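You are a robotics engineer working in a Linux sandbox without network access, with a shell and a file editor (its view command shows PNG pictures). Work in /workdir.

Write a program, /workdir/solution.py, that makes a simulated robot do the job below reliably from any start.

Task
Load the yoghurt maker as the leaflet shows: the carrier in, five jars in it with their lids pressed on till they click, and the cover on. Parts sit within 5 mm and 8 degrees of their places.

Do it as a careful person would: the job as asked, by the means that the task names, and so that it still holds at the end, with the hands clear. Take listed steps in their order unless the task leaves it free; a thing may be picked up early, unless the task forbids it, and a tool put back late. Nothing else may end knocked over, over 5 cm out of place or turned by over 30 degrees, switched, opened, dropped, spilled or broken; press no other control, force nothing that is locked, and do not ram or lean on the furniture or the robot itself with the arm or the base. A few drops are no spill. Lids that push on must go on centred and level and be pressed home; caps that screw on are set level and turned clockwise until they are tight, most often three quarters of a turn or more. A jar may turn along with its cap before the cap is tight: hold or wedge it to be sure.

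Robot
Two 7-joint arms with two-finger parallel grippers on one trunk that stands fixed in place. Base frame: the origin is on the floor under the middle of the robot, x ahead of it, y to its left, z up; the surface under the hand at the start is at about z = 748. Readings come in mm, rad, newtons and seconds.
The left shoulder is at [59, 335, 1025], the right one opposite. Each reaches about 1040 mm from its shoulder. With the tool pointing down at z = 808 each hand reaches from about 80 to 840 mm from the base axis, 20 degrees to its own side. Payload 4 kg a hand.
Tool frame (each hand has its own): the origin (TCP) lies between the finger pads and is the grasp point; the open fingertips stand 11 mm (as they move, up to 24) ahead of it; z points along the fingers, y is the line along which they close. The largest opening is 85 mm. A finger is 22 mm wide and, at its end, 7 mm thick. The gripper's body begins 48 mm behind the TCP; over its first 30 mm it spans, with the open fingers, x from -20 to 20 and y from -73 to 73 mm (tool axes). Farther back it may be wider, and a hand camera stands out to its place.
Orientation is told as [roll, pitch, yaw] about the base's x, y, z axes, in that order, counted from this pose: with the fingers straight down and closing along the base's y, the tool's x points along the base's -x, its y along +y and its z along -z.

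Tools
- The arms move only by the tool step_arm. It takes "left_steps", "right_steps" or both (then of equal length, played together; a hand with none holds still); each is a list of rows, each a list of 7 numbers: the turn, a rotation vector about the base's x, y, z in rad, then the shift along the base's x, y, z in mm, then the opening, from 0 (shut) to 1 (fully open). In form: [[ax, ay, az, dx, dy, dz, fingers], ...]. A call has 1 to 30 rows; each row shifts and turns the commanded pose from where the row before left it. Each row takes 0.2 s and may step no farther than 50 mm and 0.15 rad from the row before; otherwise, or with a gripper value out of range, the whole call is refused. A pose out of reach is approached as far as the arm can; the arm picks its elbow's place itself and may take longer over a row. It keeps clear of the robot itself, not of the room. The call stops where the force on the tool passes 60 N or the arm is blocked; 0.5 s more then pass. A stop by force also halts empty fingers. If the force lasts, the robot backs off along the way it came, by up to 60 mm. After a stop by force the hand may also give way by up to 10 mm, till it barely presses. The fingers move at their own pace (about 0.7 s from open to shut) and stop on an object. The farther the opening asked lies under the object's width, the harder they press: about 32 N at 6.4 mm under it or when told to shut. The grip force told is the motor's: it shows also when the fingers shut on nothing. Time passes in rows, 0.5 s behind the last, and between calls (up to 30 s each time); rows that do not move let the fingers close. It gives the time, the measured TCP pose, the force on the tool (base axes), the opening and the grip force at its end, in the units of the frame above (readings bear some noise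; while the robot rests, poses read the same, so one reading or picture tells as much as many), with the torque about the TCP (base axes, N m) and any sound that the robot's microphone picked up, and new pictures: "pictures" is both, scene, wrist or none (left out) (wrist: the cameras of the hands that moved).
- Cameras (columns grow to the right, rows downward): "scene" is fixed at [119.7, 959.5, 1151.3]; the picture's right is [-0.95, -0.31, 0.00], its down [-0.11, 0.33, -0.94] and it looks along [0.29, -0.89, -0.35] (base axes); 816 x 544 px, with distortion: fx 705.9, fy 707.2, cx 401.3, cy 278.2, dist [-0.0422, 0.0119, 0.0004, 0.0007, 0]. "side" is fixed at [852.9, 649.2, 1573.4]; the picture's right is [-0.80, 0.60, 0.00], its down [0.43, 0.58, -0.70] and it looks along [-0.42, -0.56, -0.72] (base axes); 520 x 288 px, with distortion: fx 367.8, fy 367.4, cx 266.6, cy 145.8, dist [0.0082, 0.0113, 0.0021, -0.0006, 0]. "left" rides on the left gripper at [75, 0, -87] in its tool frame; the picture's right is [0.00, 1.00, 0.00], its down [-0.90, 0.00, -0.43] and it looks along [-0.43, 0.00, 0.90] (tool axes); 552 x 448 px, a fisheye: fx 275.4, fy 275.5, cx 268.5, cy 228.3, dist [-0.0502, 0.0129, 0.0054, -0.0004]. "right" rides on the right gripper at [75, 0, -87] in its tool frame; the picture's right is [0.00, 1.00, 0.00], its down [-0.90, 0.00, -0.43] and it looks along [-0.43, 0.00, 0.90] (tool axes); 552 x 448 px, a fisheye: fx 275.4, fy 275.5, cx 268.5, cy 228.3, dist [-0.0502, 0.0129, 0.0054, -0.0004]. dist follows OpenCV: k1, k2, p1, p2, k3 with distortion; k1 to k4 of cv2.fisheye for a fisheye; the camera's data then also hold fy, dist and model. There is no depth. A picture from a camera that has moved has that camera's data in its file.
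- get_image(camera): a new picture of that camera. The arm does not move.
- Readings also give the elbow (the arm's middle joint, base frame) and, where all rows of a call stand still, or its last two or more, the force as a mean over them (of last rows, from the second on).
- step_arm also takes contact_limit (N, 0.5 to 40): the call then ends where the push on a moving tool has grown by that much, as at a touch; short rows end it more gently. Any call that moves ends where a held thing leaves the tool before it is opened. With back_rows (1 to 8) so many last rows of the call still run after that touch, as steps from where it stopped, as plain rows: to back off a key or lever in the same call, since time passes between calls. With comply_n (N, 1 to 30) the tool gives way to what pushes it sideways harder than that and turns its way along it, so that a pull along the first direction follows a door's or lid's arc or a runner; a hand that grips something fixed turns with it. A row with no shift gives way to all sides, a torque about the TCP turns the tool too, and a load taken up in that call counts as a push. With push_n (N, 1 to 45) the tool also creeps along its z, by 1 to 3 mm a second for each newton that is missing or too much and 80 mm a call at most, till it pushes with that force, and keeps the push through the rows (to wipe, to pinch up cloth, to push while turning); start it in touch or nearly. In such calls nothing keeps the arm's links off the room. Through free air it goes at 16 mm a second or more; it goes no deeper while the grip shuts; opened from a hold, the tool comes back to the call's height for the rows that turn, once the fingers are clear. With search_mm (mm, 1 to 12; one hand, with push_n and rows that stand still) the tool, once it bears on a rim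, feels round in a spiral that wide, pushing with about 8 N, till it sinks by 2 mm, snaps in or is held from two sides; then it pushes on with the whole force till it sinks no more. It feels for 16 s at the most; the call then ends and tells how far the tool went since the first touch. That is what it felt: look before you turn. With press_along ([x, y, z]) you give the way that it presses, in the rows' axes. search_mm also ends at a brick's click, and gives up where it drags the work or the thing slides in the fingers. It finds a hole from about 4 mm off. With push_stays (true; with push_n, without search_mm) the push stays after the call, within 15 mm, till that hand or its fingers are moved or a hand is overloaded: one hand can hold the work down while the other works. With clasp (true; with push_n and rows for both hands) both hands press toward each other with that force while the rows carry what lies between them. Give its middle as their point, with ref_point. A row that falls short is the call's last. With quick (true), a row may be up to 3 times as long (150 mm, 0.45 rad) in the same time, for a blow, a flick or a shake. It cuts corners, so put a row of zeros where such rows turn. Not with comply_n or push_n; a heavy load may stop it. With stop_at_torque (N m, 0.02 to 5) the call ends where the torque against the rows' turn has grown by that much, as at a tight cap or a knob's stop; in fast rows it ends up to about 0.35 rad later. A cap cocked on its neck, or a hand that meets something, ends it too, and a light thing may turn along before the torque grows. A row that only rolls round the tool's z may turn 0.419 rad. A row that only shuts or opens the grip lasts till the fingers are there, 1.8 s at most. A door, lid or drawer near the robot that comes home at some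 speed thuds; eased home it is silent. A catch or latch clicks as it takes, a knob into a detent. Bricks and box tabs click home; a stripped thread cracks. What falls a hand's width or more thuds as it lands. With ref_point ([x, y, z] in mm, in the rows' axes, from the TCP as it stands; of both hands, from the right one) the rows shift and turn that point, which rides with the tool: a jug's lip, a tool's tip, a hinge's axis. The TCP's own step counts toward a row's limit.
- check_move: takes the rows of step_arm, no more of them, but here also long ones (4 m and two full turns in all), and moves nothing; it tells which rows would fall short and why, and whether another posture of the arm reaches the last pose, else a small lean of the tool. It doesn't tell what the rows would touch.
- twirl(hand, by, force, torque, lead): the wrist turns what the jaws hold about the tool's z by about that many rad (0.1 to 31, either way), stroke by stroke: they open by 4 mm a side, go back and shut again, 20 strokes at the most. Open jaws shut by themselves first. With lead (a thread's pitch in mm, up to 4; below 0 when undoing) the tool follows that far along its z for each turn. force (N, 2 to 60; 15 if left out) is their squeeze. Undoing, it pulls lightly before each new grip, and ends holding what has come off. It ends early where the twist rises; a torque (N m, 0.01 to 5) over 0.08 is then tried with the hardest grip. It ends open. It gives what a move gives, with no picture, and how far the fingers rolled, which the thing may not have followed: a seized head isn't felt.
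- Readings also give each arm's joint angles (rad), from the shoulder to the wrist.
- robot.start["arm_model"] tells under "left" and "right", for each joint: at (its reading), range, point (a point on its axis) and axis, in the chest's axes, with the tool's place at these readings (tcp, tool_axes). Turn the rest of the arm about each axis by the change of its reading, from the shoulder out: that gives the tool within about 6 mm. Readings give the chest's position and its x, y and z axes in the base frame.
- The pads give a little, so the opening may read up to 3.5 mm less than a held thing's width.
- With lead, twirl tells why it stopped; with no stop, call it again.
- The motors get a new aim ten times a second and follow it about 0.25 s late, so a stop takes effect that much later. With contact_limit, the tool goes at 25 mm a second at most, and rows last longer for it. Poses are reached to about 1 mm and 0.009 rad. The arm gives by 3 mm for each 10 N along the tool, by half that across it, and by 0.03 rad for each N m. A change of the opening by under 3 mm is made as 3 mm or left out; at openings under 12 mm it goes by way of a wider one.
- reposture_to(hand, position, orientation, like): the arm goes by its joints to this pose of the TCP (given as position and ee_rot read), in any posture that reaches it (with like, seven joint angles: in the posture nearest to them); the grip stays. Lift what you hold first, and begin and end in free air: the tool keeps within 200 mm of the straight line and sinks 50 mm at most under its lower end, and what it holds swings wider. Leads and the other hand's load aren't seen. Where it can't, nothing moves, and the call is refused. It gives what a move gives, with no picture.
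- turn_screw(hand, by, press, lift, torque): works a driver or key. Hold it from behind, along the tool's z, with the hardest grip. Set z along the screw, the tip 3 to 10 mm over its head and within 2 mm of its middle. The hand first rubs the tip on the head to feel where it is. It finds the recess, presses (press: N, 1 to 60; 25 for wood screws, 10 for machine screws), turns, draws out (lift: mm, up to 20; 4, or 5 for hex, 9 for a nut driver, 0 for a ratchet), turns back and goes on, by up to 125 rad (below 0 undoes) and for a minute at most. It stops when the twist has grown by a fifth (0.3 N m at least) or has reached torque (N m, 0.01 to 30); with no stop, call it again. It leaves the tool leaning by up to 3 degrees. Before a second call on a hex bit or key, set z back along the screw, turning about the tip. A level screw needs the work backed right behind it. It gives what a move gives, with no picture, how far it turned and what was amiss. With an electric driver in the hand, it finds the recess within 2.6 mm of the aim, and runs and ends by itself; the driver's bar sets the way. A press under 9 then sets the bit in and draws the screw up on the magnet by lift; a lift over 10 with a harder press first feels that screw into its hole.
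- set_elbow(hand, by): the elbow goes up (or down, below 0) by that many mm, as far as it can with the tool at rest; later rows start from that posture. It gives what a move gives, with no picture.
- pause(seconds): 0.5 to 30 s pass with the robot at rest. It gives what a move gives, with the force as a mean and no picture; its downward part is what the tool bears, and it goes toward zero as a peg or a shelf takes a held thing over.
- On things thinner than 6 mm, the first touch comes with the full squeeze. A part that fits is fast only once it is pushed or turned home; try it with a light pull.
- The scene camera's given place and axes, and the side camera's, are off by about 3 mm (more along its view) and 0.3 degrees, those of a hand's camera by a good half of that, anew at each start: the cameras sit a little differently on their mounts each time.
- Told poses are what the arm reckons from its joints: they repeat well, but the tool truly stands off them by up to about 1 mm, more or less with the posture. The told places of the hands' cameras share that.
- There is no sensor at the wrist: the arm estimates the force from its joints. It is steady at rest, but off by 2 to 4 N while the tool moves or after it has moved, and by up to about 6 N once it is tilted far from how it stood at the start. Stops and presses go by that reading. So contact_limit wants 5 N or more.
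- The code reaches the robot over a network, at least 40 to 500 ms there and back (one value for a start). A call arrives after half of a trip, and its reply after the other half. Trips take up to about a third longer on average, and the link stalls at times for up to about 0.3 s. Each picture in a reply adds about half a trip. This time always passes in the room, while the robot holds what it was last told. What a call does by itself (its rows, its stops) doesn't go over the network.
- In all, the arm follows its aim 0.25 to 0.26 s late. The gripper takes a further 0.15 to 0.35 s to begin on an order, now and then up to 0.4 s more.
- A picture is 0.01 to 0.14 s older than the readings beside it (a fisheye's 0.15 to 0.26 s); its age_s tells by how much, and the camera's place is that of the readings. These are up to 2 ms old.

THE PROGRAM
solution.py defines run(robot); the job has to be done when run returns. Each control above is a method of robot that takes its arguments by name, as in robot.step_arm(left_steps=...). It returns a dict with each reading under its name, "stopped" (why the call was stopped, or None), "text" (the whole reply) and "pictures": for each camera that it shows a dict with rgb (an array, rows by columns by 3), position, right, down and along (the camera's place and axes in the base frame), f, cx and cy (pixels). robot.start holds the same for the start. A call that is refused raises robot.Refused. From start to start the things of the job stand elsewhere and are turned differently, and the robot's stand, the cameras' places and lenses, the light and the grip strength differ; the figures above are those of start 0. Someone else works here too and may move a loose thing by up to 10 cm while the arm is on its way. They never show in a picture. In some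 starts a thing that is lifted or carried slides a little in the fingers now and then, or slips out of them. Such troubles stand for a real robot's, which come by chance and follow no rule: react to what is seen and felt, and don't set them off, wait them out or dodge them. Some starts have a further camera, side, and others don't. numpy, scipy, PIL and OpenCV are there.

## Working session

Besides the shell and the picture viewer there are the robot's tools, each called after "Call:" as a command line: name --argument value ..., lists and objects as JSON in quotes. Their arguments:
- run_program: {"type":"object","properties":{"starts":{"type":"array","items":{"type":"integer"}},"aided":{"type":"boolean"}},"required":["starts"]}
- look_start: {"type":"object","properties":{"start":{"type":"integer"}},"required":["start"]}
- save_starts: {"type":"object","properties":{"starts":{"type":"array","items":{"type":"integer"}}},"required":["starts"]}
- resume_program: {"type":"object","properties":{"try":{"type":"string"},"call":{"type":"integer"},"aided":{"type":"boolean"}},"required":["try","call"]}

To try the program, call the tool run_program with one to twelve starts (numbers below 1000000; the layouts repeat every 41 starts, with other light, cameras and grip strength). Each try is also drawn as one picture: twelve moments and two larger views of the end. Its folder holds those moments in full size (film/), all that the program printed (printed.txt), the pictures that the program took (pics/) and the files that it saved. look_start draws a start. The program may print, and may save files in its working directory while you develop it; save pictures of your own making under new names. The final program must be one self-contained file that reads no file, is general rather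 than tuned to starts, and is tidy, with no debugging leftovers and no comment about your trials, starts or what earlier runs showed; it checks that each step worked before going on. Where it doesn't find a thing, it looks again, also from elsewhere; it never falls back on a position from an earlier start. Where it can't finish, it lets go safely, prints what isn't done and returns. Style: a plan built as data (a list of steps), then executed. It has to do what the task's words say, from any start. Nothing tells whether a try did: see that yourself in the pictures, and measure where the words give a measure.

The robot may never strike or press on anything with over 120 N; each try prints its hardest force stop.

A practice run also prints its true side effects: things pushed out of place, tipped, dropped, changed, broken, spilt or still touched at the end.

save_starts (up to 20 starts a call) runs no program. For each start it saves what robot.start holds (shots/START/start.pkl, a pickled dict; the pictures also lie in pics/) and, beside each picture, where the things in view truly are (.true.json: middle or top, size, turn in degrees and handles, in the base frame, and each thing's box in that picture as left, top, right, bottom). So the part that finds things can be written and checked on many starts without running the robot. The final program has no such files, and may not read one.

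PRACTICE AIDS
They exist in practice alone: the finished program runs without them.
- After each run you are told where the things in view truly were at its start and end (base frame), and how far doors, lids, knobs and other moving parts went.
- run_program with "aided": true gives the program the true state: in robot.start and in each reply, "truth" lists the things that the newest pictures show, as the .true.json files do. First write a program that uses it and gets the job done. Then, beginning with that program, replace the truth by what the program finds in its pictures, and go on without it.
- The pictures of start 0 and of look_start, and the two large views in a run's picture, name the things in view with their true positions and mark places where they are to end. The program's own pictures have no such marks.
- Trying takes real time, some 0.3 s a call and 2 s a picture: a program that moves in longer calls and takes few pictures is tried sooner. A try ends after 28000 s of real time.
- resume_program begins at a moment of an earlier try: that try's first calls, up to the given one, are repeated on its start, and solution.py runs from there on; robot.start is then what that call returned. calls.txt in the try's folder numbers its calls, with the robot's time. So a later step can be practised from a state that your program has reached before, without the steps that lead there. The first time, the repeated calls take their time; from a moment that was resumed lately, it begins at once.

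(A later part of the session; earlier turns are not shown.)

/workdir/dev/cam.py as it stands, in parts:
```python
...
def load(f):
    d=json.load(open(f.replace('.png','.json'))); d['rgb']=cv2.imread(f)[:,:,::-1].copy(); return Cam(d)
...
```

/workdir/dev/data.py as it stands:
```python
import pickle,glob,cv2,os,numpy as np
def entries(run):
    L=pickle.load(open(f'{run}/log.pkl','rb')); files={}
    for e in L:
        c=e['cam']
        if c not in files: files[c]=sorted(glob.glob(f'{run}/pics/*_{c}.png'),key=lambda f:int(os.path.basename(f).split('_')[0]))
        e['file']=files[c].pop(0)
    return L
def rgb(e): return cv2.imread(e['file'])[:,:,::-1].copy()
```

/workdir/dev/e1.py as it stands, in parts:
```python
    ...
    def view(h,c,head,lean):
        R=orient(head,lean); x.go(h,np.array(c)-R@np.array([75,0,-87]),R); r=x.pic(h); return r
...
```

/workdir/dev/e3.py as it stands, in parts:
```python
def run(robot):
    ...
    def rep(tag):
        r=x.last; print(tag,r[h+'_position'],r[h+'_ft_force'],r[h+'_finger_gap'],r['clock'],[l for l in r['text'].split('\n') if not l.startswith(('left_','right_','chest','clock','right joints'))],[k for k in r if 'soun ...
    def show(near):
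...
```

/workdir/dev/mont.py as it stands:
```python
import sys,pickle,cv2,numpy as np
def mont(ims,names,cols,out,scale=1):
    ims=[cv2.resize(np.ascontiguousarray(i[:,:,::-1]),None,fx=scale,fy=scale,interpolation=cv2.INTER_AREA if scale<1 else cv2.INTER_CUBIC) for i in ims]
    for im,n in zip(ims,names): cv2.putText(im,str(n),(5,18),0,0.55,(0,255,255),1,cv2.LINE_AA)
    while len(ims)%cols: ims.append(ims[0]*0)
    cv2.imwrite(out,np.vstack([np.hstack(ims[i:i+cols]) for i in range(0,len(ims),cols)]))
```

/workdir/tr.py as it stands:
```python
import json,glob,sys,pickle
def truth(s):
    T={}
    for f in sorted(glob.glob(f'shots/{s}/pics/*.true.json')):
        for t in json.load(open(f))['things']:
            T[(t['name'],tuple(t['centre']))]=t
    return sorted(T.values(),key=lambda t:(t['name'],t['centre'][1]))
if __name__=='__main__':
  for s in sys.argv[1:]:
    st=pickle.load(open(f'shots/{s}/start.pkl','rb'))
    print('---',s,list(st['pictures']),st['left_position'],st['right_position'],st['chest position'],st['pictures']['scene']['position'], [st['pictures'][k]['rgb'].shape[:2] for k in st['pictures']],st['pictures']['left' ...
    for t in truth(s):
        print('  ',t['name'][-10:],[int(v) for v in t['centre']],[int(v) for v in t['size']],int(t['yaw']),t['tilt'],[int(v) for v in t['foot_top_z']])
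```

View /workdir/v/a.png

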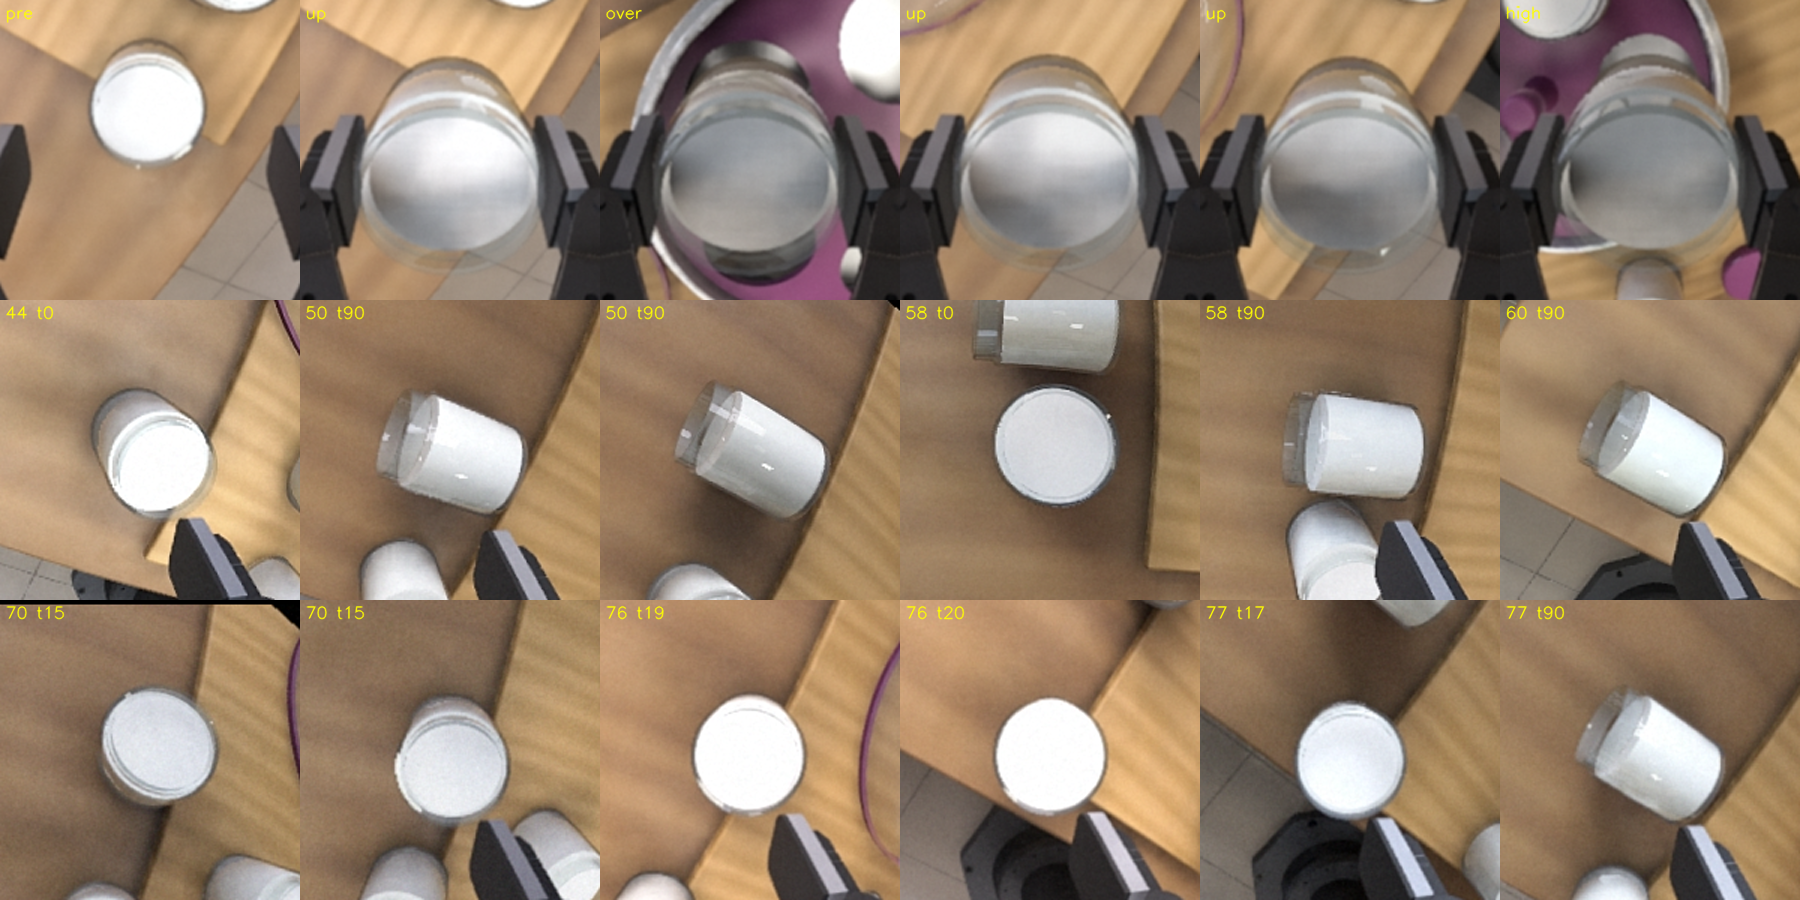

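```bash
cd /workdir && python3 - <<'E'
import sys,pickle,numpy as np; sys.path.insert(0,'dev')
from tr import truth
out=[]
for s in range(41):
    T=truth(s); st=pickle.load(open(f'shots/{s}/start.pkl','rb'))
    b=[t for t in T if t['name'].endswith('base')][0]
    out.append(f"{s}:({b['centre'][0]:.0f},{b['centre'][1]:.0f},{b['yaw']:.0f})")
    if s%10==0: print(st['chest position'],st['arm_model']['left']['point'][1],st['arm_model']['right']['point'][1],st['pictures']['scene']['position'],list(st['pictures']['left']))
print(' '.join(out))
E
cat > dev/p1_geom.py <<'E'
"""Loads the yoghurt maker: the carrier, five jars, their lids and the cover.

Lengths are in mm and angles in rad, in the robot's base frame. The hand cameras find the
things; every step is checked by sight and touch, and tried again where it did not work.
"""
from dataclasses import dataclass, field, replace
from functools import lru_cache
from math import radians

import cv2
import numpy as np
from scipy import ndimage
from scipy.spatial.transform import Rotation

UP = np.array([0.0, 0.0, 1.0])
TABLE, BOARD = 748.0, 760.0
HANDS = ("left", "right")
OPEN = 85.0


# ---------------------------------------------------------------- the things

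@dataclass(frozen=True)
class Shape:
    colour: str        # the layer of a picture in which the thing shows
    outline: tuple     # (radius, from height, to height) of the cylinder that shows in it
    solid: tuple       # the cylinders that a hand has to keep clear of
    width: float = 0   # between the pads when it is held
    tips: float = 0    # height of the fingertips' lowest corner when it is held


SHAPES = {
    "base": Shape("pale", (108, 2, 50), ((108, 0, 42),)),
    "carrier": Shape("purple", (97, 0, 3), ((97, 0, 3), (10, 0, 50)), 19.6, 24),
    "jar": Shape("pale", (25.3, 3, 52), ((27, 0, 68),), 53.8, 39),
    "lid": Shape("purple", (28.5, 0, 15), ((28.5, 0, 15),), 56.7, 2.5),
    "cover": Shape("purple", (15.5, 67, 81), ((108, 0, 60), (16, 0, 81)), 31.6, 63),
}
HOLE_RADIUS, HOLE_RING, HOLE_PITCH = 28.5, 62.0, radians(72)
COVER_RIM = (106.5, 2.0)                 # radius and height of the cover's purple ring
LIP = (99.0, 108.0, 58.0)                # the base's wall: inner and outer radius, height
SEAT = {"carrier": 42.0, "jar": 22.0, "lid": 81.0, "cover": 50.0}   # above the base's foot


@dataclass(eq=False)
class Thing:
    kind: str
    foot: np.ndarray                     # middle of its bottom
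    axis: np.ndarray = field(default_factory=UP.copy)
    yaw: float = 0.0                     # toward a hole of the carrier, or the base's label
    support: float = 0.0                 # share of its outline that the pictures bear out

    @property
    def shape(self):
        return SHAPES[self.kind]

    @property
    def tilt(self):
        return float(np.arccos(np.clip(self.axis[2], -1, 1)))

    @property
    def middle(self):
        """Middle of the part that shows in the pictures."""
        return self.at(np.mean(self.shape.outline[1:]))

    def at(self, height):
        return self.foot + height * self.axis

    def holes(self):
        return [self.foot + HOLE_RING * bearing(self.yaw + i * HOLE_PITCH) for i in range(5)]


def unit(v):
    return v / (np.linalg.norm(v, axis=-1, keepdims=True) + 1e-9)


def bearing(angle):
    """The level unit vector, or vectors, at this angle from the x axis."""
    return np.stack([np.cos(angle), np.sin(angle), np.zeros_like(angle)], -1)


def azimuth(v):
    return float(np.arctan2(v[1], v[0]))


def wrap(angle, period=2 * np.pi):
    return (angle + period / 2) % period - period / 2


def apart(a, b):
    """Distance as seen from above."""
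    return float(np.hypot(a[0] - b[0], a[1] - b[1]))


def at_height(point, z):
    return np.array([point[0], point[1], z])


def turn(rotation_vector):
    return Rotation.from_rotvec(rotation_vector).as_matrix()


def upright_to(axis):
    """The shortest rotation that takes the vertical to this axis."""
    hinge = np.cross(UP, axis) + [1e-7, 0, 0]
    return turn(unit(hinge) * np.arccos(np.clip(axis[2], -1, 1)))


# ---------------------------------------------------------------- the hand

CAMERA = np.array([75.0, 0.0, -87.0])    # in the tool's frame


@dataclass(eq=False)
class Pose:
    place: np.ndarray
    axes: np.ndarray

    def world(self, points):
        return np.asarray(points) @ self.axes.T + self.place

    def local(self, points):
        return (np.asarray(points) - self.place) @ self.axes

    def shifted(self, by):
        return Pose(self.place + by, self.axes)

    def raised_to(self, z):
        return Pose(at_height(self.place, max(z, self.place[2])), self.axes)


def attitude(heading, lean):
    """Tool axes with the camera on the side of the heading and the fingers leaning that way."""
    return turn([0, 0, heading]) @ turn([0, -lean, 0]) @ np.diag([1.0, -1.0, -1.0])


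def fingertip(gap):
    """How far the fingertips stand ahead of the TCP at this opening."""
    return np.sqrt(57.15 ** 2 - (gap / 2 - 4.9) ** 2) - 32.5


@lru_cache(maxsize=None)
def finger_blocks(gap):
    """Surface points of the convex blocks that make up fingers and palm, in the tool's frame."""
    half, tip = gap / 2, fingertip(gap)
    sections = [  # from and to: z, half width along x, least and greatest y
        ((tip, 11, half, half + 7), (tip - 36, 11, half, half + 12)),
        ((tip - 36, 13.5, half, half + 20), (tip - 57, 19.5, half, half + 32)),
        ((tip - 44, 19.5, half - 2, half + 22), (-62, 19.5, 5, 30)),
        ((tip - 57, 14, half, half + 32), (-95, 14, 30, 66)),
        ((-48, 20, 0, 22), (-80, 36, 0, 42)),
    ]
    along, across, out = np.meshgrid(np.linspace(0, 1, 6), [-1, 0, 1], [0, 0.5, 1])
    blocks = []
    for first, last in sections:
        z, wide, inner, outer = (a + (b - a) * along for a, b in zip(first, last))
        points = np.stack([across * wide, inner + out * (outer - inner), z], -1).reshape(-1, 3)
        blocks += [points, points * [1, -1, 1]]
    return blocks


E
cat > dev/p2_vision.py <<'E'
# ---------------------------------------------------------------- pictures

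class View:
    """A picture of a hand camera: its lens, and layers that tell how purple or pale it is."""

    def __init__(self, picture, tool, gap):
        self.eye = np.array(picture["position"], float)
        self.axes = np.array([picture[k] for k in ("right", "down", "along")], float)
        self.focal = np.array([picture["f"], picture["fy"]])
        self.centre = np.array([picture["cx"], picture["cy"]])
        self.distortion = np.append(picture["dist"][::-1], 1.0)
        rgb = cv2.GaussianBlur(np.asarray(picture["rgb"], np.float32), (0, 0), 0.6)
        red, green, blue = np.moveaxis(rgb, -1, 0)
        purple = (red + blue - 2 * green) / (red + green + blue + 25)
        pale = np.minimum(green, blue) / (red + 25)
        self.layers = {"purple": np.clip(purple / 0.33, -0.1, 1.2),
                       "pale": np.clip((pale - 0.45) / 0.4, -0.4, 1.1),
                       "light": np.log(green + 15)}
        rows, columns = np.indices(red.shape)
        self.clear = np.uint8(np.hypot(columns - self.centre[0], rows - self.centre[1]) < 272)
        for block in finger_blocks(round(gap)):
            self.hide(tool.world(block), margin=4)

    def project(self, points):
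        q = (points - self.eye) @ self.axes.T
        off = np.hypot(q[..., 0], q[..., 1]) + 1e-9
        angle = np.minimum(np.arctan2(off, q[..., 2]), 1.5)
        bent = angle * np.polyval(self.distortion, angle ** 2)
        return q[..., :2] * (bent / off)[..., None] * self.focal + self.centre

    def hide(self, points, margin):
        """Leaves out the part of the picture that these points enclose."""
        hull = cv2.convexHull(np.int32(np.round(self.project(points))))
        cv2.fillPoly(self.clear, [hull], 0)
        cv2.polylines(self.clear, [hull], True, 0, 2 * margin)

    def read(self, layer, pixels):
        """The layer at these pixels; nan where they are hidden."""
        where = [pixels[..., 1], pixels[..., 0]]
        values = ndimage.map_coordinates(self.layers[layer], where, order=1)
        return np.where(ndimage.map_coordinates(self.clear, where, order=0) > 0, values, np.nan)


def circle(centre, axis, radius, count):
    angles = np.arange(count) * 2 * np.pi / count
    return centre + radius * bearing(angles) @ upright_to(axis).T


def silhouette(thing, radius, low, high, eye, count):
    """Points in order round the outline of a cylinder on the thing's axis, as seen from the eye."""
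    height = (eye - thing.foot) @ thing.axis
    out = eye - thing.at(height)
    near_end, far_end = (high, low) if height > (low + high) / 2 else (low, high)
    if np.linalg.norm(out) < 1.02 * radius:
        return circle(thing.at(near_end), thing.axis, radius, count)
    toward = unit(out)
    side = np.cross(thing.axis, toward)
    graze = np.arccos(radius / np.linalg.norm(out))
    back = graze if low < height < high else 2 * np.pi - graze
    angles = np.array([-graze, graze, graze, -graze if low < height < high else back, -graze])
    heights = np.array([far_end, far_end, near_end, near_end, far_end], float)
    lengths = [2 * graze * radius, high - low, abs(angles[3] - graze) * radius, high - low]
    knots = np.append(0, np.cumsum(lengths))
    along = (np.arange(count) + 0.5) * knots[-1] / count
    angle = np.where(along > knots[3], -graze, np.interp(along, knots, angles))[:, None]
    return (thing.foot + np.interp(along, knots, heights)[:, None] * thing.axis
            + radius * (np.cos(angle) * toward + np.sin(angle) * side))


def bore(centre, axis, eye, count=40):
    """Points round the opening that a hole of the carrier shows to the eye."""
    rim = circle(centre, axis, HOLE_RADIUS, count)
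    wall_shows = np.sum((eye - rim) * (rim - centre), -1) < 0
    return rim + np.where(wall_shows, 0, SHAPES["carrier"].outline[2])[:, None] * axis


def contours(thing, eye):
    """What a thing shows of itself: (points, sense), the colour inside (1), outside (-1) or on (0)."""
    radius = thing.shape.outline[0]
    found = [(silhouette(thing, *thing.shape.outline, eye, 120 if radius > 50 else 64), 1)]
    if thing.kind == "carrier":
        level = upright_to(thing.axis)
        found += [(bore(thing.foot + level @ (hole - thing.foot), thing.axis, eye), -1)
                  for hole in thing.holes()]
    if thing.kind == "cover":
        found.append((circle(thing.at(COVER_RIM[1]), thing.axis, COVER_RIM[0], 120), 0))
    return found


def edges(view, layer, points, sense, reach):
    """Looks across a contour for its edge: outward normals, offsets in pixels, and weights."""
    pixels = view.project(points)
    tangent = np.roll(pixels, -1, 0) - np.roll(pixels, 1, 0)
    normals = unit(tangent[:, ::-1] * [1, -1])
    normals *= np.sign(np.sum(normals * (pixels - pixels.mean(0))))
    steps = np.arange(-2 * reach - 8, 2 * reach + 9) / 2
    profiles = view.read(layer, pixels[:, None] + steps[:, None] * normals[:, None])
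    if sense:
        kernel = sense * steps[:17].__class__((17,))
    return pixels, normals, profiles
E
python3 - <<'E'
import sys,pickle,numpy as np,cv2; sys.path.insert(0,'/workdir/dev')
import os; os.chdir('/workdir')
exec(open('dev/p1_geom.py').read()+open('dev/p2_vision.py').read())
from mont import mont
L=pickle.load(open('runs/006_start26/log.pkl','rb'))
def mk(l):
    st=l[4];h=l[1]
    tool=Pose(np.array(st[h+'_position']),Rotation.from_euler('xyz',st[h+'_ee_rot']).as_matrix()@np.diag([-1.,1,-1]))
    return View(l[2],tool,st[h+'_finger_gap'])
ims=[]
for i in (3,28,30):
    v=mk(L[i]); im=L[i][2]['rgb'].copy(); im[v.clear==0]=im[v.clear==0]//2+np.array([0,100,0],np.uint8); ims.append(im)
    for k in ('purple','pale'): ims.append(np.repeat(np.uint8(np.clip((v.layers[k]+.4)/1.6*255,0,255))[...,None],3,2))
mont(ims,range(9),3,'v/a.png',1)
E
```

```text
[0.2, -0.1, 1024.9] [58.9, 335.3, 0.0] [58.2, -335.1, 0.0] [ 119.7  959.5 1151.3] ['position', 'right', 'down', 'along', 'f', 'cx', 'cy', 'fy', 'dist', 'model', 'age_s', 'rgb']
[-0.0, -0.1, 1024.7] [62.1, 334.9, 0.0] [61.3, -335.2, 0.0] [ 377.7 -813.9 1235.6] ['position', 'right', 'down', 'along', 'f', 'cx', 'cy', 'fy', 'dist', 'model', 'age_s', 'rgb']
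[-0.1, -0.1, 1024.8] [60.7, 335.3, 0.0] [58.2, -335.1, 0.0] [ 104.8  868.  1131.6] ['position', 'right', 'down', 'along', 'f', 'cx', 'cy', 'fy', 'dist', 'model', 'age_s', 'rgb']
[-0.1, 0.0, 1024.8] [60.2, 335.4, 0.0] [63.8, -333.8, 0.0] [ 226.3 -809.8 1121.2] ['position', 'right', 'down', 'along', 'f', 'cx', 'cy', 'fy', 'dist', 'model', 'age_s', 'rgb']
[-0.1, 0.1, 1024.8] [59.4, 335.3, 0.0] [59.3, -335.3, 0.0] [ 368.7 -946.5 1158.9] ['position', 'right', 'down', 'along', 'f', 'cx', 'cy', 'fy', 'dist', 'model', 'age_s', 'rgb']
0:(547,69,-89) 1:(639,98,-92) 2:(606,44,-90) 3:(670,11,89) 4:(692,67,-88) 5:(597,-11,-90) 6:(643,119,-89) 7:(631,-7,-90) 8:(592,33,-91) 9:(740,90,-90) 10:(540,90,-90) 11:(706,51,94) 12:(640,-10,-90) 13:(599,92,-91) 14:(592,85,-89) 15:(739,38,-92) 16:(736,109,-175) 17:(741,-98,-90) 18:(708,133,-86) 19:(745,136,-90) 20:(631,-28,-89) 21:(583,90,-90) 22:(635,113,-90) 23:(540,90,-90) 24:(686,144,-90) 25:(693,185,-91) 26:(605,37,-92) 27:(583,74,-91) 28:(736,-27,-89) 29:(736,8,-91) 30:(539,161,-90) 31:(693,65,-91) 32:(635,76,-91) 33:(600,64,-89) 34:(653,140,-90) 35:(591,90,-91) 36:(594,143,-88) 37:(696,-20,-91) 38:(651,-5,-90) 39:(544,5,-90) 40:(613,3,179)
```

View /workdir/v/a.png

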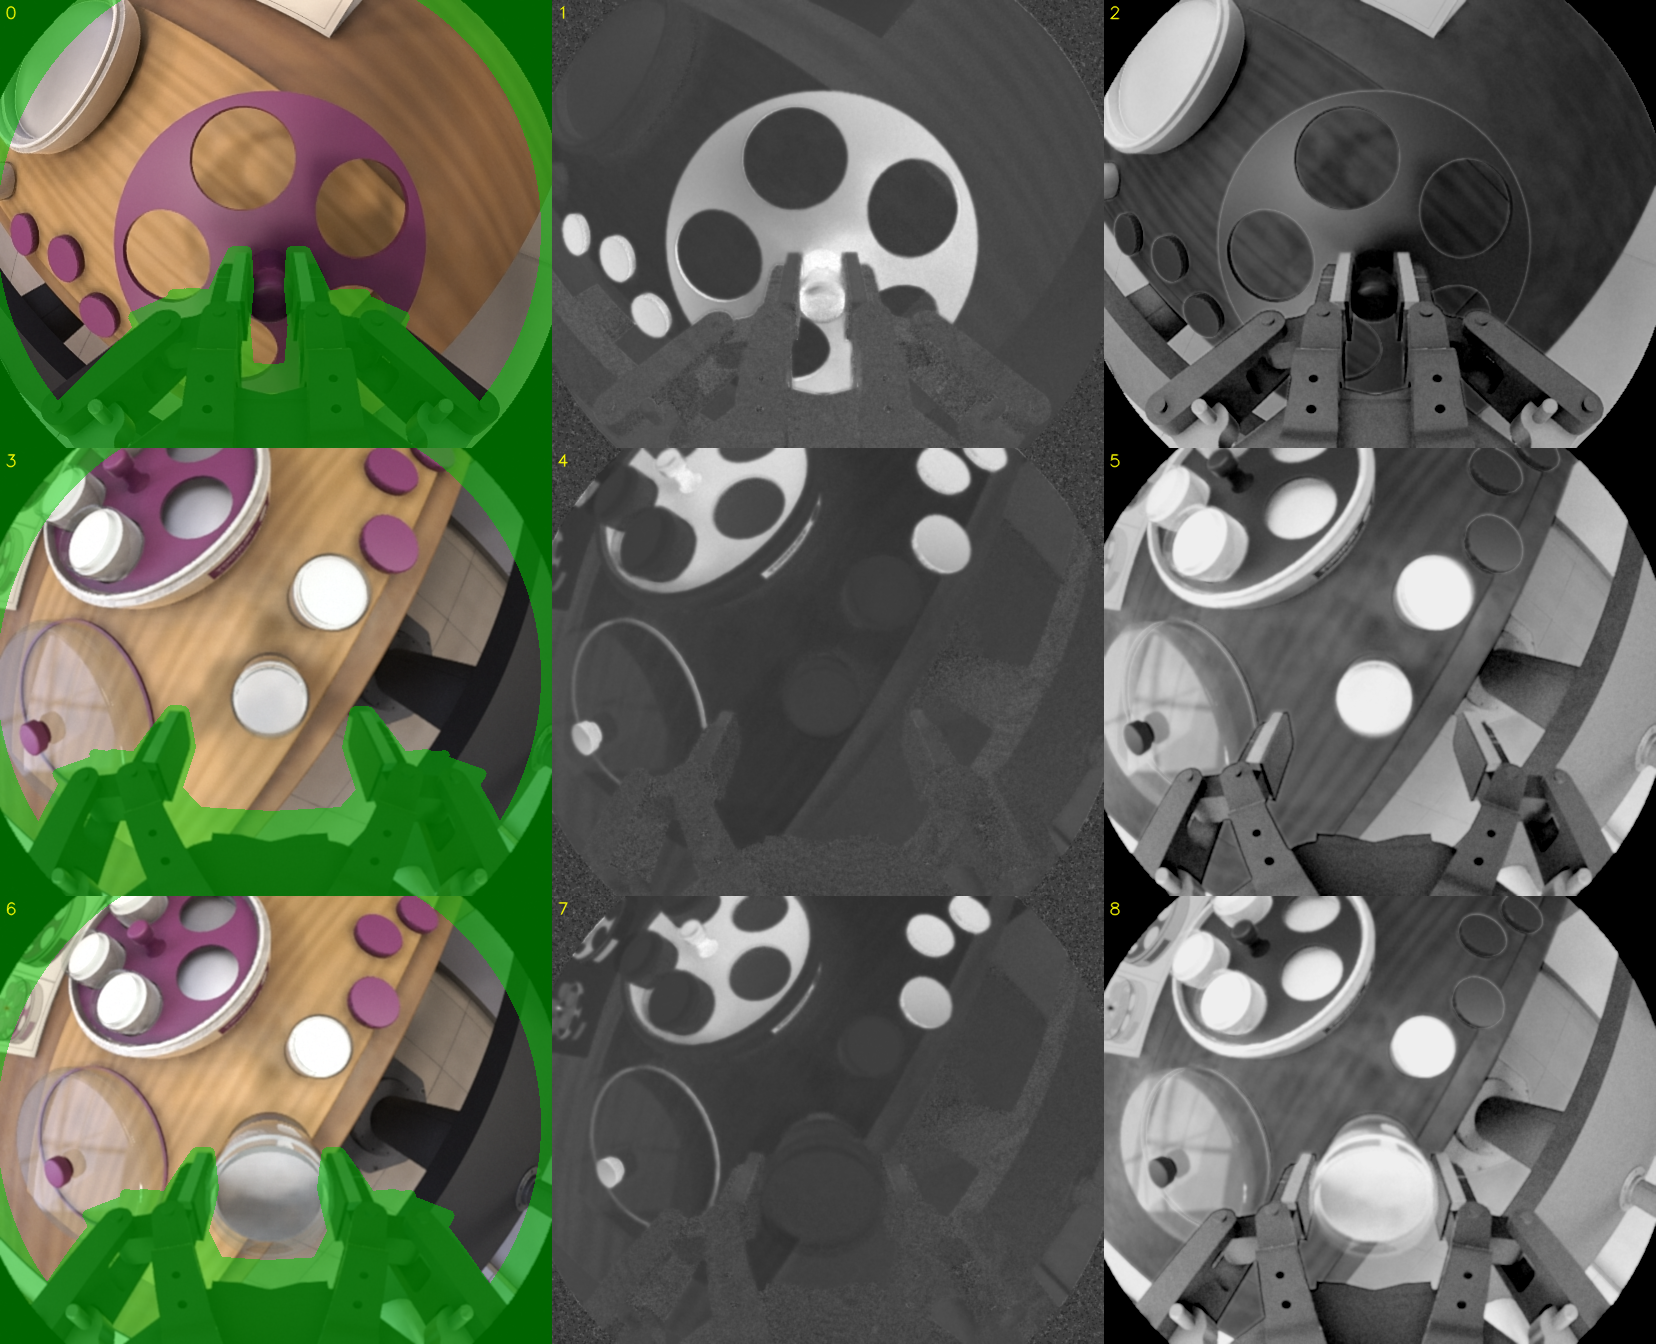

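```bash
cd /workdir && python3 - <<'E'
s=open('dev/p2_vision.py').read()
s=s[:s.index('def edges(')].replace('< 272)','< 281)')
s+='''TAPS = np.arange(-6, 7) / 2
STEP = -TAPS * np.exp(-TAPS ** 2 / 3)
STEP /= STEP[:6].sum()
RIDGE = np.exp(-TAPS ** 2 / 2) - np.exp(-TAPS ** 2 / 2).mean()
RIDGE /= RIDGE.clip(0).sum()


def edges(view, layer, points, sense, reach):
    """Looks across a contour for its edge, so many pixels to either side.

    Gives for each point its outward normal, the edge's offset and strength (0 to 1), and the
    length of contour that the point stands for (0 where it is hidden).
    """
    pixels = view.project(points)
    tangent = (np.roll(pixels, -1, 0) - np.roll(pixels, 1, 0)) / 2
    normals = unit(tangent[:, ::-1] * [1, -1])
    normals *= np.sign(np.sum(normals * (pixels - pixels.mean(0))))
    steps = np.arange(-2 * reach - 7, 2 * reach + 8) / 2
    profiles = view.read(layer, pixels[:, None] + steps[:, None] * normals[:, None])
    response = ndimage.correlate1d(profiles, sense * STEP if sense else 2 * RIDGE, axis=1)[:, 6:-6]
    steps = steps[6:-6]
    length = np.linalg.norm(tangent, axis=1) * np.isfinite(response[:, len(steps) // 2])
    response = np.nan_to_num(response)
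    peaks = (response[:, 1:-1] >= response[:, :-2]) & (response[:, 1:-1] >= response[:, 2:])
    merit = peaks * response[:, 1:-1].clip(0, 0.5) * np.exp(-0.5 * (steps[1:-1] / reach) ** 2)
    best = merit.argmax(1)
    before, peak, after = (response[np.arange(len(best)), best + i] for i in range(3))
    between = (before - after) / (2 * np.minimum(before - 2 * peak + after, -1e-6))
    strength = np.clip((peak - 0.04) / 0.2, 0, 1) * (merit.max(1) > 0)
    return normals, steps[best + 1] + 0.5 * between.clip(-0.5, 0.5), strength, length


# How far each of x, y, z and the turns about them may be off before a fit; 0 holds it fixed.
SLIDING = (30, 30, 0, 0, 0, 0.3)
LEVEL = (30, 30, 30, 0, 0, 0.3)
LOOSE = (30, 30, 30, 0.5, 0.5, 0.5)


def fit(thing, views, freedom, reaches=(8, 5, 3, 2, 2), shows=contours):
    """The thing, moved so that its contours lie on the edges in these views."""
    freedom, moved = np.array(freedom, float), np.zeros(6)
    for reach in (*reaches, 2):
        rows, offsets, weights, lengths = [], [], [], []
        for view in views:
            for points, sense in shows(thing, view.eye):
                normals, offset, strength, length = edges(view, thing.shape.colour, points, sense, reach)
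                swing = np.cross(np.eye(3)[:, None], points - thing.middle) / 100
                nudges = np.concatenate([np.eye(3)[:, None] + 0 * points, swing])
                slopes = np.sum((view.project(points + nudges) - view.project(points)) * normals, -1)
                rows.append(slopes.T * [1, 1, 1, 100, 100, 100])
                offsets.append(offset)
                weights.append(strength * length)
                lengths.append(length)
        if not rows:
            return replace(thing, support=0.0)
        rows, offsets, weights = np.concatenate(rows) * freedom, np.concatenate(offsets), np.concatenate(weights)
        step = np.zeros(6)
        for scale in (reach, reach / 2, reach / 3, reach / 3):
            trust = 0.2 * weights / (1 + ((offsets - rows @ step) / scale) ** 2) ** 2
            step = np.linalg.solve(rows.T * trust @ rows + np.eye(6), rows.T * trust @ offsets - moved)
        support = weights @ np.exp(-0.5 * (offsets - rows @ step) ** 2) / (np.concatenate(lengths).sum() + 15)
        moved += step
        shift, spin = np.split(step * freedom, 2)
        axis = turn(spin) @ thing.axis
        foot = thing.middle + shift + turn(spin) @ (thing.foot - thing.middle)
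        thing = replace(thing, foot=foot, axis=axis, yaw=thing.yaw + spin[2], support=support)
    return thing


def facing(thing, views, limit=radians(52)):
    """The views that look down on the thing steeply enough and have its middle clear."""
    return [v for v in views if unit(v.eye - thing.middle)[2] > np.cos(limit)
            and np.isfinite(v.read("pale", v.project(thing.middle[None])))[0]]


# ---------------------------------------------------------------- finding things

CELL = 3.0
AREA = np.stack(np.meshgrid(np.arange(210, 920, CELL), np.arange(-720, 820, CELL), indexing="ij"), -1)


def plan_view(views, layer, z):
    """The layer as a map of the level z over AREA, averaged over the views; nan where unseen."""
    points = np.dstack([AREA, np.full(AREA.shape[:2], z)])
    total, count = np.zeros(AREA.shape[:2]), np.zeros(AREA.shape[:2])
    for view in views:
        values = view.read(layer, view.project(points))
        weight = np.clip(unit(view.eye - points)[..., 2] - 0.55, 0, 1) * np.isfinite(values)
        total += np.nan_to_num(values) * weight
        count += weight
    return np.where(count > 0.02, total / (count + 1e-9), np.nan)


def ring_mean(image, inner, outer):
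    """For each cell of a map, the mean over the ring round it."""
    size = int(outer / CELL) + 1
    radius = np.hypot(*np.mgrid[-size:size + 1, -size:size + 1]) * CELL
    kernel = np.float32((radius >= inner) & (radius <= outer))
    seen = cv2.filter2D(np.float32(np.isfinite(image)), -1, kernel)
    return cv2.filter2D(np.float32(np.nan_to_num(image)), -1, kernel) / np.maximum(seen, 0.6 * kernel.sum())


def likely_places(kind, views, most):
    """Places where a map of the views looks like a thing of this kind, the likeliest first."""
    radius, low, high = SHAPES[kind].outline
    level = BOARD + {"base": 50, "jar": 22, "lid": 5}.get(kind, (low + high) / 2)
    image = plan_view(views, SHAPES[kind].colour, level)
    score = ring_mean(image, 0, 0.85 * radius) - ring_mean(image, radius + 4, radius + 14)
    if kind == "cover":
        image = plan_view(views, "purple", BOARD + COVER_RIM[1])
        rim = ring_mean(image, COVER_RIM[0] - 4, COVER_RIM[0] + 4) - ring_mean(image, 85, 97)
        score = np.minimum(score, 8 * rim)
    peaks = (score == ndimage.maximum_filter(score, int(max(radius, 30) / CELL))) & (score > 0.12)
    return [at_height(p, BOARD) for p in AREA[peaks][np.argsort(-score[peaks])[:most]]]


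def hole_yaw(carrier, views):
    """The direction of one of the carrier's holes, from the rhythm of purple round its ring."""
    angles = np.linspace(0, 2 * np.pi, 120, endpoint=False)
    ring = carrier.at(2) + HOLE_RING * bearing(angles)
    values = np.array([v.read("purple", v.project(ring)) for v in views]).reshape(-1, len(angles))
    return float(np.angle(np.nansum((0.4 - values) * np.exp(5j * angles))) / 5)


def resting(thing, views):
    """The thing stood exactly upright on the board or the table, if that is how it seems to stand."""
    level = min((TABLE, BOARD), key=lambda z: abs(z - thing.foot[2]))
    if thing.tilt > radians(7) or abs(level - thing.foot[2]) > 6:
        return thing
    stood = replace(thing, foot=at_height(thing.middle, level), axis=UP.copy())
    return replace(fit(stood, views, SLIDING, (3, 2)), support=thing.support)


def mouth_first(jar, views):
    """The lying jar, with its axis toward the end at which the glass neck dims the wood."""
    def paleness(sign):
        across = unit(np.cross(UP, jar.axis))
        spots = np.array([jar.middle + sign * a * jar.axis + b * across
                          for a in (32, 35, 38) for b in (-12, -6, 0, 6, 12)])
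        beyond = spots + sign * 20 * jar.axis
        return np.nanmedian([v.read("pale", v.project(spots)) - v.read("pale", v.project(beyond))
                             for v in views])
    if paleness(1) >= paleness(-1):
        return jar
    return replace(jar, foot=2 * jar.middle - jar.foot, axis=-jar.axis)


def identify(kind, place, views):
    """The best fit of a thing of this kind near the place, however it stands or lies."""
    guess = Thing(kind, place)
    views = facing(guess, views)
    if kind == "carrier":
        guess.yaw = hole_yaw(guess, views)
    if kind in ("base", "carrier", "cover"):
        return fit(guess, views, SLIDING)
    found = fit(fit(guess, views, LEVEL, (8, 5)), views, LOOSE, (5, 3, 3, 2))
    if kind == "jar" and found.support < 0.9:
        middle = at_height(found.middle, TABLE + 27)
        lying = [Thing(kind, middle - 27.5 * axis, axis) for axis in bearing(np.radians([0, 45, 90, 135]))]
        found = max([found] + [fit(t, views, (30, 30, 30, 0, 0, 0.5), (6, 4, 3, 2)) for t in lying],
                    key=lambda t: t.support)
    return mouth_first(found, views) if found.tilt > radians(60) else resting(found, views)


'''
open('dev/p2_vision.py','w').write(s)
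E
cat > dev/ev.py <<'E'
import sys,pickle,numpy as np,cv2,os,time,warnings; sys.path.insert(0,'/workdir/dev'); os.chdir('/workdir')
import types
M=types.ModuleType('sol'); sys.modules['sol']=M
src=''.join(open(f'dev/{p}').read() for p in ('p1_geom.py','p2_vision.py','p3_motion.py','p4_task.py') if os.path.exists(f'dev/{p}'))
exec(compile(src,'sol','exec'),M.__dict__)
globals().update({k:v for k,v in M.__dict__.items() if not k.startswith('__')})
from mont import mont
from data import entries,rgb
def toolof(st,h): return Pose(np.array(st[h+'_position']),Rotation.from_euler('xyz',st[h+'_ee_rot']).as_matrix()@np.diag([-1.,1,-1]))
def mkview(e):
    im=rgb(e); v=View(dict(e['pic'],rgb=im),toolof(e['state'],e['cam']),e['state'][e['cam']+'_finger_gap']); v.rgb=im; v.e=e; return v
def kind_of(t):
    for k in SHAPES:
        if t['name'].endswith(k): return k
def truths(E):
    T={}
    for e in E:
        for t in e['truth'] or []:
            if kind_of(t): T[(t['name'],tuple(np.round(np.array(t['centre'])/20)))]=t
    return list(T.values())
HEIGHT=dict(base=58,carrier=50,jar=68,lid=15,cover=81)
def centre(t): return t.at(HEIGHT[t.kind]/2)
def draw(v,things,z=3,box=None,shows=None):
    im=cv2.resize(v.rgb,None,fx=z,fy=z,interpolation=cv2.INTER_CUBIC)
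    for t in things:
        for P,s in (shows or contours)(t,v.eye):
            for p in (v.project(P)+.5)*z-.5: cv2.circle(im,tuple(int(round(x)) for x in p),1,(0,255,0),-1)
    if box is not None:
        u,w=((v.project(box[0])+.5)*z).astype(int); b=box[1]*z
        im=np.pad(im,((b,b),(b,b),(0,0)))[max(w,0):max(w,0)+2*b,max(u,0):max(u,0)+2*b]
        im=np.pad(im,((0,2*b-im.shape[0]),(0,2*b-im.shape[1]),(0,0)))
    return im
E
cat > dev/t1.py <<'E'
from ev import *
for s in (44,50,57,58,60,70,76,77,78,80,81):
    E=[e for e in entries(f'runs/008_start{s}') if e['note']=='survey']; V=[mkview(e) for e in E]; T=truths(E); t0=time.time()
    print('--',s)
    for k in SHAPES:
        out=[]
        for p in likely_places(k,V,10 if k in('jar','lid') else 3):
            f=identify(k,p,V)
            t=min([t for t in T if kind_of(t)==k],key=lambda t:np.linalg.norm(centre(f)-t['centre'])); d=centre(f)-t['centre']
            if np.linalg.norm(d)<25:
                out.append(f"[{f.support:.2f} {d[0]:.0f},{d[1]:.0f},{d[2]:.0f}"+(f" t{np.degrees(f.tilt):.0f}/{t['tilt']}" if f.tilt>0 or t['tilt'] else '')+(f" y{np.degrees(wrap(f.yaw-radians(t['yaw']-90),HOLE_PITCH)):.1f}" if k=='carrier' else '')+']')
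            else: out.append(f"x{f.support:.2f}")
        print('  ',k,' '.join(out))
    print('   t',round(time.time()-t0,1))
E
cd dev && python3 -W ignore t1.py
```

```text
-- 44
   base [0.64 2,2,0] x0.07 x0.03
   carrier [0.78 1,2,0 t0/0 y-0.0] x0.10 x0.11
   jar [0.65 1,1,0] [0.77 3,3,0] [0.69 0,1,0] [0.65 2,3,0 t0/0] x0.27 [0.69 2,2,0 t0/0] x0.26 x0.24 x0.39 x0.00
   lid [0.77 2,1,-5 t24/21] [0.70 0,2,-2 t13/0] [0.65 2,4,-2 t14/0] [0.78 1,2,-3 t13/0] [0.89 1,2,-2 t9/0] x0.16 x0.16 x0.12 x0.26 x0.18
   cover [0.82 3,2,-0] x0.06 x0.05
   t 2.0
-- 50
   base [0.72 1,3,0 t0/0] x0.41 x0.04
   carrier [0.92 1,1,0 y-0.1] x0.03 x0.03
   jar [0.72 1,2,0 t0/0] [0.72 0,1,0 t0/0] [0.72 0,1,0] [0.72 0,4,3 t90/90] [0.71 1,0,0] x0.39 x0.49 x0.32 x0.37 x0.25
   lid [0.86 0,-0,-1 t24/22] [0.78 -1,1,0 t0/0] [0.77 0,1,0 t9/0] [0.73 0,1,3 t9/0] [0.71 0,1,0] x0.21 x0.24 x0.22 x0.24 x0.41
   cover [0.71 1,1,-0] x0.06 x0.06
   t 1.9
-- 57
   base [0.71 -0,2,0 t0/0] x0.02 x0.38
   carrier [0.84 0,-0,0 t0/0 y-0.1] x0.03 x0.04
   jar [0.64 1,4,0] [0.67 0,2,0 t0/0] [0.64 1,0,0 t0/0] [0.62 0,2,6 t1/0] [0.71 -0,1,6 t1/0] x0.68 x0.42 x0.29 x0.31 x0.23
   lid [0.69 1,1,-4 t11/0] [0.70 0,0,-3 t14/0] [0.71 1,1,-3 t10/0] [0.70 1,1,-2 t11/0] [0.78 -0,1,-3 t8/0] x0.20 x0.13 x0.37 x0.14 x0.12
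   cover [0.81 0,1,-0 t0/0] x0.11 x0.05
   t 1.9
-- 58
   base [0.55 1,-0,0 t0/0] x0.09 x0.05
   carrier [0.98 1,-1,0 t0/0 y-0.1] x0.04 x0.03
   jar [0.59 2,-0,0] [0.63 4,1,0] [0.57 3,1,0 t0/0] [0.68 4,2,4 t90/90] [0.72 5,2,5 t16/16] x0.38 x0.20 x0.00 x0.22 x0.24
   lid [0.88 1,-2,-2 t20/17] [0.70 1,-0,-1 t15/0] [0.83 1,-1,-1 t8/0] [0.74 1,-1,-2 t12/0] [0.69 1,-0,-2 t9/0] x0.20 x0.24 x0.28 x0.17 x0.35
   cover [0.61 5,1,-0 t0/0] x0.09 x0.07
   t 1.8
-- 60
   base [0.54 0,-1,0] x0.26 x0.00
   carrier [0.65 4,2,0 t0/0 y-0.1] x0.07 x0.02
   jar x0.35 [0.67 1,-0,0 t0/0] [0.54 2,12,-1 t90/90] [0.73 1,-0,0 t0/0] [0.65 1,0,0] [0.63 1,-0,0 t0/0] x0.43 x0.27 x0.28 x0.45
   lid [0.65 3,1,0 t0/0] [0.84 4,1,5 t13/0] [0.86 4,1,4 t9/0] [0.62 1,0,1 t10/0] [0.74 2,1,3 t9/0] x0.19 x0.19 x0.33 x0.16 x0.22
   cover [0.75 1,-1,-0 t0/0] x0.05 x0.11
   t 1.7
-- 70
   base [0.55 1,1,0 t0/0] x0.04 x0.05
   carrier [0.64 1,-0,0 t0/0 y0.5] x0.04 x0.02
   jar [0.74 -0,-1,6 t2/0] [0.67 -2,2,4 t20/15] [0.68 -1,0,4 t19/17] [0.68 -0,-0,8 t2/0] [0.65 -1,-1,7 t3/0] x0.47 x0.44 x0.25 x0.44 x0.00
   lid [0.83 -0,-0,3 t16/13] [0.75 -1,-1,2 t13/0] [0.74 -0,-0,2 t10/0] [0.75 -2,-1,4 t11/0] [0.76 -1,1,2 t8/0] x0.20 x0.25 x0.23 x0.23 x0.40
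   cover [0.71 -1,1,-0] x0.08 x0.11
   t 1.7
-- 76
   base [0.41 3,1,0 t0/0] x0.05 x0.37
   carrier [0.76 5,2,0 t0/0 y0.4] x0.02 x0.04
   jar [0.72 2,-0,6 t3/0] [0.71 1,1,6 t2/0] [0.73 1,-1,7 t2/0] [0.76 -0,1,5 t22/20] [0.76 -0,0,5 t17/19] x0.33 x0.38 x0.27 x0.00 x0.00
   lid [0.71 4,2,-0 t14/0] [0.79 4,0,-3 t20/17] [0.67 5,2,0 t13/0] [0.70 3,2,0 t9/0] [0.62 2,-1,2 t8/0] x0.23 x0.19 x0.29 x0.19 x0.30
   cover [0.63 1,2,-0 t0/0] x0.05 x0.11
   t 1.7
-- 77
   base [0.52 -1,-1,0 t0/0] x0.05 x0.09
   carrier [0.66 3,-0,0 t0/0 y-0.1] x0.03 x0.02
   jar [0.63 -2,1,0] [0.60 -1,2,0 t0/0] [0.70 -1,0,0] [0.58 6,5,-14 t90/90] [0.66 0,2,-4 t19/17] [0.66 0,2,-4 t19/17] x0.27 x0.38 x0.28 x0.24
   lid [0.53 2,1,0 t11/0] [0.46 2,-3,8 t11/21] [0.65 2,-0,2 t11/0] [0.66 -3,0,-2 t8/0] [0.69 2,0,1 t10/0] x0.12 x0.16 x0.17 x0.24 x0.15
   cover [0.67 -1,0,-0 t0/0] x0.07 x0.03
   t 1.7
-- 78
   base [0.54 4,-0,0 t0/0] x0.07 x0.05
   carrier [0.86 -0,-0,0 t0/0 y-0.4] x0.05 x0.03
   jar [0.58 2,1,7 t2/0] [0.59 3,1,0 t0/0] [0.55 2,0,7 t3/0] [0.71 2,2,0 t0/0] [0.53 1,1,0] x0.41 x0.23 x0.34 x0.43 x0.32
   lid [0.89 -0,-1,0 t0/0] [0.71 -2,-1,1 t7/0] [0.83 -1,-1,0 t28/25] [0.69 -1,-1,0] [0.69 1,-0,0 t13/0] x0.18 x0.17 x0.21 x0.16 x0.28
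   cover [0.81 4,2,-0 t0/0] x0.06 x0.06
   t 1.8
-- 80
   base [0.42 0,2,0 t0/0] x0.08 x0.05
   carrier [0.61 0,4,0 t0/0 y-0.2] x0.04 x0.05
   jar [0.68 -0,1,7 t2/0] [0.69 -1,0,0] [0.47 -0,-1,-1 t90/90] [0.72 0,1,9 t2/0] [0.66 1,2,8 t3/0] x0.16 x0.34 x0.31 x0.42 x0.10
   lid [0.67 -0,4,-2 t15/0] [0.61 1,3,-1 t9/0] [0.83 -1,4,-4 t11/0] [0.71 -0,4,-3 t11/0] [0.88 0,4,-6 t5/0] x0.18 x0.17 x0.17 x0.33 x0.14
   cover [0.65 -0,-1,-0 t0/0] x0.15 x0.04
   t 1.6
-- 81
   base [0.53 1,1,0 t0/0] x0.07 x0.09
   carrier [0.73 1,1,0 t0/0 y0.2] x0.03 x0.04
   jar [0.70 4,2,0] [0.65 -0,1,0 t0/0] [0.62 2,2,0] [0.66 -1,1,0] [0.62 1,3,3 t7/0] x0.33 x0.33 x0.00 x0.00 x0.28
   lid [0.74 -1,1,1 t11/0] [0.75 -1,3,2 t11/0] [0.85 -0,1,2 t8/0] [0.76 -0,2,1 t10/0] [0.88 0,2,2 t8/0] x0.18 x0.20 x0.30 x0.17 x0.20
   cover [0.69 2,1,-0 t0/0] x0.11 x0.05
   t 1.7
```

```bash
cd /workdir/dev && cat > t2.py <<'E'
from ev import *
ims=[];names=[]
for s,k,i in ((57,'lid',2),(76,'lid',1),(80,'jar',2),(76,'jar',1),(80,'base',0)):
    E=[e for e in entries(f'runs/008_start{s}') if e['note']=='survey']; V=[mkview(e) for e in E]; T=truths(E)
    t=[t for t in T if kind_of(t)==k and t['tilt']==0 and t['foot_top_z'][0]==760][i]
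    th=Thing(k,at_height(t['centre'],760)); vs=facing(th,V)
    for v in (vs*4)[:4]:
        f=fit(th,[v],SLIDING)
        ims.append(draw(v,[f],6,(f.middle,33)) if k!='base' else draw(v,[f],2,(f.middle,99))); names.append(f"{s} {np.round(f.foot-th.foot,1)[:2]} {f.support:.2f}")
mont(ims,names,4,'v/a.png',0.9)
E
python3 -W ignore t2.py
```

```text
(no output)
```

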